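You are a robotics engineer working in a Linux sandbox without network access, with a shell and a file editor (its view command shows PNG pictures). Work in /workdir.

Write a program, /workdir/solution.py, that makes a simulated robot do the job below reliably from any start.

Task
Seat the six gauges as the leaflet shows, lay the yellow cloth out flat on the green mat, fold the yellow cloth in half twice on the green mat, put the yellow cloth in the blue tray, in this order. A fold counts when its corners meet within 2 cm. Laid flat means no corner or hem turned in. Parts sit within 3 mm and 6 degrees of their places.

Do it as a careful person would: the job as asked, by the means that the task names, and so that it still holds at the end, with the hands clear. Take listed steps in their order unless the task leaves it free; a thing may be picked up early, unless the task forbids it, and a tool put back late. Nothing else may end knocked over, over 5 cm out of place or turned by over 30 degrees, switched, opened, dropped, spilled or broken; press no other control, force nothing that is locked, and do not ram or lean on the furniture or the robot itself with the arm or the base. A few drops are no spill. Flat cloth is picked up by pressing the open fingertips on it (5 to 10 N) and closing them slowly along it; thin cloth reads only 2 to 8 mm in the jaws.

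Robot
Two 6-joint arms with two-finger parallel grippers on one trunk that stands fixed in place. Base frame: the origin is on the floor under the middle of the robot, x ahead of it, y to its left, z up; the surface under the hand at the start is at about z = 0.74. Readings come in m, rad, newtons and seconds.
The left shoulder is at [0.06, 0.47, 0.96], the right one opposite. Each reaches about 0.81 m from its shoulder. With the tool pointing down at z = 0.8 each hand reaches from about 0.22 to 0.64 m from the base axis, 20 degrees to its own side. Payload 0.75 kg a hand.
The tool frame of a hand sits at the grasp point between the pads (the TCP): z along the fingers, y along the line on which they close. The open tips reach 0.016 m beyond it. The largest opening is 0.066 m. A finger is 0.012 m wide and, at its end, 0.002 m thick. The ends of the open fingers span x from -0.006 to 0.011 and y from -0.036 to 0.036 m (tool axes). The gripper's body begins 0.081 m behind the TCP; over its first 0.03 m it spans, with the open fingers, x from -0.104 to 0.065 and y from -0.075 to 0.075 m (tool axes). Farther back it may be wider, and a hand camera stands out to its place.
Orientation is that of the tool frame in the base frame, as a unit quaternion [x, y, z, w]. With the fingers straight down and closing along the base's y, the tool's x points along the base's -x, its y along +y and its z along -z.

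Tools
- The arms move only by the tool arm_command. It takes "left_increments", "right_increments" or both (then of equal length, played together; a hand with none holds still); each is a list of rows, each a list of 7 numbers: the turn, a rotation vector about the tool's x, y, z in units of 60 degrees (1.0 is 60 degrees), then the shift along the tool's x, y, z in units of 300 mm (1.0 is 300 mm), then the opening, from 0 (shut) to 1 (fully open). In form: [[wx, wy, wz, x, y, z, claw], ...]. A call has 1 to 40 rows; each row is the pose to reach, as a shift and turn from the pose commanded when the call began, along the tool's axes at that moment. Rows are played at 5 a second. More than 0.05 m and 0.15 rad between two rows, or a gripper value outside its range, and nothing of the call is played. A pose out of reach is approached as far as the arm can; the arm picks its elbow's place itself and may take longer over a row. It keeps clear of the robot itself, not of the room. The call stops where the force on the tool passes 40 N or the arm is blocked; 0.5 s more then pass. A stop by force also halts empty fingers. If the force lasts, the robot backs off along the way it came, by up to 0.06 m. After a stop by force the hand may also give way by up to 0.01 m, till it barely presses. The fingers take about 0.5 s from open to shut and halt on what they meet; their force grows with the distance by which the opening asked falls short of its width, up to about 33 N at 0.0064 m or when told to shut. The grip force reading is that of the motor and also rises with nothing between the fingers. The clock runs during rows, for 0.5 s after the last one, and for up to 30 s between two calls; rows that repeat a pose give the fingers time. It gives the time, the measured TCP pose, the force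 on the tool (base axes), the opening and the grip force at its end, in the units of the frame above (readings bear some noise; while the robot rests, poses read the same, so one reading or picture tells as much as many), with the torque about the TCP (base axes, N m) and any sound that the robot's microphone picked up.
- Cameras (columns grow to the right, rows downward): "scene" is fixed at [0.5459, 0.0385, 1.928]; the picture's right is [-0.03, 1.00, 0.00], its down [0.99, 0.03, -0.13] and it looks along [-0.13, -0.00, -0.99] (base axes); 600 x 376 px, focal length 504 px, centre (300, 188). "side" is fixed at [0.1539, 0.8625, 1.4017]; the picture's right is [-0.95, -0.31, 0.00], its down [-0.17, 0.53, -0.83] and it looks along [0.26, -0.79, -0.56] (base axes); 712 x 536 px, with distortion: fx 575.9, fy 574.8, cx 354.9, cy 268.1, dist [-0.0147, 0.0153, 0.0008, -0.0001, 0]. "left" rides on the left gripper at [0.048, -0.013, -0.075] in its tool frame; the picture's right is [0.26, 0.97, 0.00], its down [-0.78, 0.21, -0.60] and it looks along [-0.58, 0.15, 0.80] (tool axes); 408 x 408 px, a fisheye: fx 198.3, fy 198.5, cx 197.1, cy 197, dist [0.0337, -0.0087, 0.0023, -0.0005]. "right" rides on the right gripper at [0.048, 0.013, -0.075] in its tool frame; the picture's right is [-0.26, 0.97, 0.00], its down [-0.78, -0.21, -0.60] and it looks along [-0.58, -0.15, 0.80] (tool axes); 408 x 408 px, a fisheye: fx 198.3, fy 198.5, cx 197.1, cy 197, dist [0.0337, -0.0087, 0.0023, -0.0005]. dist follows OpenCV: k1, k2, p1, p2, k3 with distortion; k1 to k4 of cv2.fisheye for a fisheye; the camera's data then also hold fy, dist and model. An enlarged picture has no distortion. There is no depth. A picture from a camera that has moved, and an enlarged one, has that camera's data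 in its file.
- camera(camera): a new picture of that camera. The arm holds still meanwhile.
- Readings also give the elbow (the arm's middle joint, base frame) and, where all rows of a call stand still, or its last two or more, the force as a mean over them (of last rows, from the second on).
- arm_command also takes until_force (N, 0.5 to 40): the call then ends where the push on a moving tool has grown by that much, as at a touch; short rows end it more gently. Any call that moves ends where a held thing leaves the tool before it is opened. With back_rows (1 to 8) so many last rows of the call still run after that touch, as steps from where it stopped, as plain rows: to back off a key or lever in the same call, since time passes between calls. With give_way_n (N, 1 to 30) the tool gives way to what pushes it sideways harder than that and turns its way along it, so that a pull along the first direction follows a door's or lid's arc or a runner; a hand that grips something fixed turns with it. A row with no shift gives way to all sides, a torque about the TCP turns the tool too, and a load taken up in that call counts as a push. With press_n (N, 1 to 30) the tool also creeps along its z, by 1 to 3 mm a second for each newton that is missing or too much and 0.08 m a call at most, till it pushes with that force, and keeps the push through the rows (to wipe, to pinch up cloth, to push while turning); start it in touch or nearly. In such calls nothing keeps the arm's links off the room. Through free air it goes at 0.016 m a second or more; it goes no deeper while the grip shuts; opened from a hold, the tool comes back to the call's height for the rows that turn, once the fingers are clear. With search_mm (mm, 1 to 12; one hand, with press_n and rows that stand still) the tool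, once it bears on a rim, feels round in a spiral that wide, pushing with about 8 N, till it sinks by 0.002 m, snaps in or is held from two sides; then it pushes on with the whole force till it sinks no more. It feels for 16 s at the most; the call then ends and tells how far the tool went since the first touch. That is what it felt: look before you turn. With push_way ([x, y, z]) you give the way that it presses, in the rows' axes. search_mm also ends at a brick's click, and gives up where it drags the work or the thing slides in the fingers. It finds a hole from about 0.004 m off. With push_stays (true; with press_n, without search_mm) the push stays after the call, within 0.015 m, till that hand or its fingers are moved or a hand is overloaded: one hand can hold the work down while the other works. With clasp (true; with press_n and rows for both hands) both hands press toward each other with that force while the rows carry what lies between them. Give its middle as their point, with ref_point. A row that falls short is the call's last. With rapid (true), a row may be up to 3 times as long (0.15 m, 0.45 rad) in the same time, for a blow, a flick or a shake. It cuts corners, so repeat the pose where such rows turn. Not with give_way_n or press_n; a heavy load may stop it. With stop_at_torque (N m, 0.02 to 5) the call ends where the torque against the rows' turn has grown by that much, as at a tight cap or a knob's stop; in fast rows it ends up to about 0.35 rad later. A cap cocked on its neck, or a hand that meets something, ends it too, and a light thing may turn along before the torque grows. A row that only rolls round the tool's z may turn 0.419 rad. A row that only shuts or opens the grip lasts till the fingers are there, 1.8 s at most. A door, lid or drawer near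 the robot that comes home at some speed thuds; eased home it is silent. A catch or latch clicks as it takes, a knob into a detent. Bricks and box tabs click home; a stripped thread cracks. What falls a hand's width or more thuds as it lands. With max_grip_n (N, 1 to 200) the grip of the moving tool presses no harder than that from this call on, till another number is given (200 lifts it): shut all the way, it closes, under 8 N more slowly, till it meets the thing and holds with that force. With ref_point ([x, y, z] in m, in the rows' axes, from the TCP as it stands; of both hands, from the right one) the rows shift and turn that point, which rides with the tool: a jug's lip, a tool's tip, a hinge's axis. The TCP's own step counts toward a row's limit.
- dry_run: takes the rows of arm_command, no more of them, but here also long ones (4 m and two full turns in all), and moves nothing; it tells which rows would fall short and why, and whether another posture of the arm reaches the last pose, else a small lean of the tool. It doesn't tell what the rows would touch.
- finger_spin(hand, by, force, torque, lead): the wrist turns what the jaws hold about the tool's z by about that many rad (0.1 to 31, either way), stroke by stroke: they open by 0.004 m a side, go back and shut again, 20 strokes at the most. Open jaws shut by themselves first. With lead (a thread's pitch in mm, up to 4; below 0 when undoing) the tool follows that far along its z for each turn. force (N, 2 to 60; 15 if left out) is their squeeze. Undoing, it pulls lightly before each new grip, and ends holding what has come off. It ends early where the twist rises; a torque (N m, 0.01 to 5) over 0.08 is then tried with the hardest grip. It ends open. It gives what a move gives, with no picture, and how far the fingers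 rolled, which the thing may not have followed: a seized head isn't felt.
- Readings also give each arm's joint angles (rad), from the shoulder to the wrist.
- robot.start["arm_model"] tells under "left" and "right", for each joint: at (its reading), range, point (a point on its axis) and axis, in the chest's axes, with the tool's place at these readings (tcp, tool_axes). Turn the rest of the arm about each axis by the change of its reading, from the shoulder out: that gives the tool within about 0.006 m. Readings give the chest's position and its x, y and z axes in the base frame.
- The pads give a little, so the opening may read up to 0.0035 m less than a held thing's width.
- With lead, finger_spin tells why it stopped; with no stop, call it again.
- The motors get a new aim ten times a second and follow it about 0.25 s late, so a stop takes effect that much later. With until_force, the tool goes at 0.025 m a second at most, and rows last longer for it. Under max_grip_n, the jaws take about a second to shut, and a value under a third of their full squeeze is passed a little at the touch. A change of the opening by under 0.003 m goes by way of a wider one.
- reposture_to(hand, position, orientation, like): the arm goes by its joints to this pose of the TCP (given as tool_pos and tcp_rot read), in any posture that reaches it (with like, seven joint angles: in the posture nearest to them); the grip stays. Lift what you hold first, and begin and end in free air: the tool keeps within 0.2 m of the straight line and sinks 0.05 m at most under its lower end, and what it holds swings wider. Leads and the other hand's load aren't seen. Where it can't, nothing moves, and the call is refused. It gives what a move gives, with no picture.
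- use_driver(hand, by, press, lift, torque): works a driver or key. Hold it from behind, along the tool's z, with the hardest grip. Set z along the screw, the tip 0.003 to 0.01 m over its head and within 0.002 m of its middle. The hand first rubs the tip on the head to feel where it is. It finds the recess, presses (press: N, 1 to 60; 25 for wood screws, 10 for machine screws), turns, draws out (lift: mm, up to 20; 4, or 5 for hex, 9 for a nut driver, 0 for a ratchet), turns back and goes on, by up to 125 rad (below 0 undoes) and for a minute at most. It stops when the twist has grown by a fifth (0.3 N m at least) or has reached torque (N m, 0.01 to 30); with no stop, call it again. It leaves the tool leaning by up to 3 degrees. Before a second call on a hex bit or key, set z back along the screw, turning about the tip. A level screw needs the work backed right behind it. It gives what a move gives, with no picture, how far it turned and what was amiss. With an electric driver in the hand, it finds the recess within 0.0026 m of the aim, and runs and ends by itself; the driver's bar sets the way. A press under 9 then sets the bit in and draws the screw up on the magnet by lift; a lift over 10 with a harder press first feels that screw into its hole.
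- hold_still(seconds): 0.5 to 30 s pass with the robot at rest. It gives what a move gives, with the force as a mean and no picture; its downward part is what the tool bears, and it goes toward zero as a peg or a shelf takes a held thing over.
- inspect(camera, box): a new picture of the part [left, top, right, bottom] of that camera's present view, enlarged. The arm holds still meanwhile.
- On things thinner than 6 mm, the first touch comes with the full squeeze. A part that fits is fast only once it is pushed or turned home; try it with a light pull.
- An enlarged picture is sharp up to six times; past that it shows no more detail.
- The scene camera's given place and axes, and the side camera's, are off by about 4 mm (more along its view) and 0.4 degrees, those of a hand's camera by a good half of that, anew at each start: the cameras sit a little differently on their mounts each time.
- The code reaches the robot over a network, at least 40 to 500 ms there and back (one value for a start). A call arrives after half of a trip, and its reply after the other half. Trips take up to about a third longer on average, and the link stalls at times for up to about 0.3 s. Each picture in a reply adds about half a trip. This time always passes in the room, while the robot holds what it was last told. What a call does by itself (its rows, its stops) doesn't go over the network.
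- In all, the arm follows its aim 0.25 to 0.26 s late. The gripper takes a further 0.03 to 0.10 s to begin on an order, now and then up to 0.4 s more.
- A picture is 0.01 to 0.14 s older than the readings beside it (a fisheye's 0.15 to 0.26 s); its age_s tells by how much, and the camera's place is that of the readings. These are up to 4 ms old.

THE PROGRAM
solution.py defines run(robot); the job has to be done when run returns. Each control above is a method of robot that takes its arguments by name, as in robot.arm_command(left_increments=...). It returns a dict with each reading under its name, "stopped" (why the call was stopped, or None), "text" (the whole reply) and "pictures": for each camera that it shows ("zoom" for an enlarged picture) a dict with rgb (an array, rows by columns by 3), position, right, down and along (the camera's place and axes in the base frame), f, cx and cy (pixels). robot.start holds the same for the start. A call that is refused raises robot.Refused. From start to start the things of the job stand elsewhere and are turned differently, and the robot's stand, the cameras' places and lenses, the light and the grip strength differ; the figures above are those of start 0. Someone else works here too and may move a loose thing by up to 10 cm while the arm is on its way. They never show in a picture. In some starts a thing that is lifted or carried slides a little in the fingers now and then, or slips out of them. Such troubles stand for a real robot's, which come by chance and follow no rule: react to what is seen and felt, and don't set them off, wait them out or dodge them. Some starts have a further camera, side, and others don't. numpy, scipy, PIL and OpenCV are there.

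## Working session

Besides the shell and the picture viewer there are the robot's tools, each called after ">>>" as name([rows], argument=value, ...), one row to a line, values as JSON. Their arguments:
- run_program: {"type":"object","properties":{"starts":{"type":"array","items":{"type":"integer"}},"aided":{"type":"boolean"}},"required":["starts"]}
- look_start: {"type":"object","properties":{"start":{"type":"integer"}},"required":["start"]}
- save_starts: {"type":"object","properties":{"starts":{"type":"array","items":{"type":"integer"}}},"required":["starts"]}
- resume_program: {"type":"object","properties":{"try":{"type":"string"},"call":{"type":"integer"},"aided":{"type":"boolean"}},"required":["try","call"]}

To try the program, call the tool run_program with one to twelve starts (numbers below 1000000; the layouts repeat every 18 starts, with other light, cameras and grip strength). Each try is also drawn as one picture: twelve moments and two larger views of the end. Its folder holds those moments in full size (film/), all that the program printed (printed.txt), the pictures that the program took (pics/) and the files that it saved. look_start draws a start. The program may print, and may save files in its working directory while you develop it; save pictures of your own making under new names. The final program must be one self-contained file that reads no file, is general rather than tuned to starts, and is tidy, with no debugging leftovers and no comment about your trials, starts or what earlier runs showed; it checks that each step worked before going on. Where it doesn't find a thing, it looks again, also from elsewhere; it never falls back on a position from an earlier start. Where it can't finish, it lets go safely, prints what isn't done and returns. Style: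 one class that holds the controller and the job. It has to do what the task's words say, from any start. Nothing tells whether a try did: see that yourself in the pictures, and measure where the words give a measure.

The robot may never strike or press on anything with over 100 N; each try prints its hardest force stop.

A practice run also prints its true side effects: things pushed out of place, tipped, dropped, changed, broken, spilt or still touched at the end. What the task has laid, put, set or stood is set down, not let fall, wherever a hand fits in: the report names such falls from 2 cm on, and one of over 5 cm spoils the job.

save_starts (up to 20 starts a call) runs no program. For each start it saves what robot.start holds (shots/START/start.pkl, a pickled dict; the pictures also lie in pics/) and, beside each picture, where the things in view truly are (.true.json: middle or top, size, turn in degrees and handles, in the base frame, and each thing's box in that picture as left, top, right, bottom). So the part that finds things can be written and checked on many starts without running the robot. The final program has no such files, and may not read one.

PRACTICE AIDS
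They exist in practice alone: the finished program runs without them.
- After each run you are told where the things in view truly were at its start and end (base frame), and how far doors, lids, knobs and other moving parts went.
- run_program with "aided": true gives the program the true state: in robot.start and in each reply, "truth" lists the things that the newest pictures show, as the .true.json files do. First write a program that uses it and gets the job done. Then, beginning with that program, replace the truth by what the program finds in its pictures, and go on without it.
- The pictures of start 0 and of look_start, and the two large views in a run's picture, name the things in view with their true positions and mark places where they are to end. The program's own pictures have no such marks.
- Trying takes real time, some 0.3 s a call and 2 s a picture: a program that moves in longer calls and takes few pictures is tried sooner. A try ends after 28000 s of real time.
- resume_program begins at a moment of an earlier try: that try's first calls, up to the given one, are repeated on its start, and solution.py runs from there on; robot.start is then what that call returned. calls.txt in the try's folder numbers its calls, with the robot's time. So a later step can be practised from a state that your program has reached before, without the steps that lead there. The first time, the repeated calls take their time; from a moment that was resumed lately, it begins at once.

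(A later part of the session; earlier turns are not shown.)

```bash
cd /workdir; cmp solution.py final_v2.py && echo same; python3 - <<'E'
import numpy as np
K={144:[[0.671,-0.319,0.748],[0.667,-0.317,0.746],[0.659,-0.287,0.753],[0.655,-0.283,0.745]],
145:[[0.714,-0.242,0.745],[0.682,-0.249,0.747],[0.72,-0.249,0.754],[0.715,-0.246,0.745]],
147:[[0.715,-0.353,0.751],[0.715,-0.352,0.748],[0.707,-0.359,0.746],[0.707,-0.362,0.745]],
148:[[0.764,-0.296,0.758],[0.76,-0.301,0.755],[0.752,-0.295,0.747],[0.75,-0.304,0.745]],
152:[[0.705,-0.291,0.757],[0.716,-0.299,0.745],[0.705,-0.3,0.745],[0.701,-0.295,0.765]],
153:[[0.66,-0.29,0.756],[0.653,-0.297,0.745],[0.655,-0.289,0.747],[0.659,-0.291,0.753]]}
for s,k in K.items():
    k=np.array(k)*1e3; print(s,'3D %.1f xy %.1f'%(np.linalg.norm(k[:,None]-k,axis=2).max(),np.linalg.norm(k[:,None,:2]-k[:,:2],axis=2).max()))
E
grep -n "TIME_LIMIT\|LONG_REACH =" solution.py; sed -n '/def plan_edge_pinch/,/out of reach")/p' solution.py
```

```text
same
144 3D 39.5 xy 39.4
145 3D 38.6 xy 38.0
147 3D 13.5 xy 12.8
148 3D 20.7 xy 16.1
152 3D 25.3 xy 15.5
153 3D 14.8 xy 9.9
81:LONG_REACH = 0.576
86:TIME_LIMIT = 2450
2148:        haste = (self.reading["time_s"] / TIME_LIMIT) ** 3
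2212:        while self.reading["time_s"] < TIME_LIMIT and self.setbacks <= MOST_SETBACKS:
    def plan_edge_pinch(self, hand, edge, outward, depth, yaw, least_pitch, opening):
        """A pinch that closes square to a heading and leans along it, with the fingertips' lower corners so deep
        inside a point of the cloth's edge; deeper if that hand has pinched in vain before."""
        for pitch, aside in itertools.product(range(least_pitch, 48, 2), (0, 3)):
            axes = tool_axes(yaw - aside * SIDE[hand], pitch)
            place = at(edge - (depth + min(0.005, 0.0025 * self.empty_pinches[hand])) * outward, MAT_Z) - axes @ [TIP_CORNER, 0, TIP_LENGTH]
            if self.stretch(hand, place, axes)[0] < LONG_REACH:
                return {"to": place, "axes": axes, "claw": opening / MAX_OPENING}
        raise Trouble("the middle of the folded cloth is out of reach")
```

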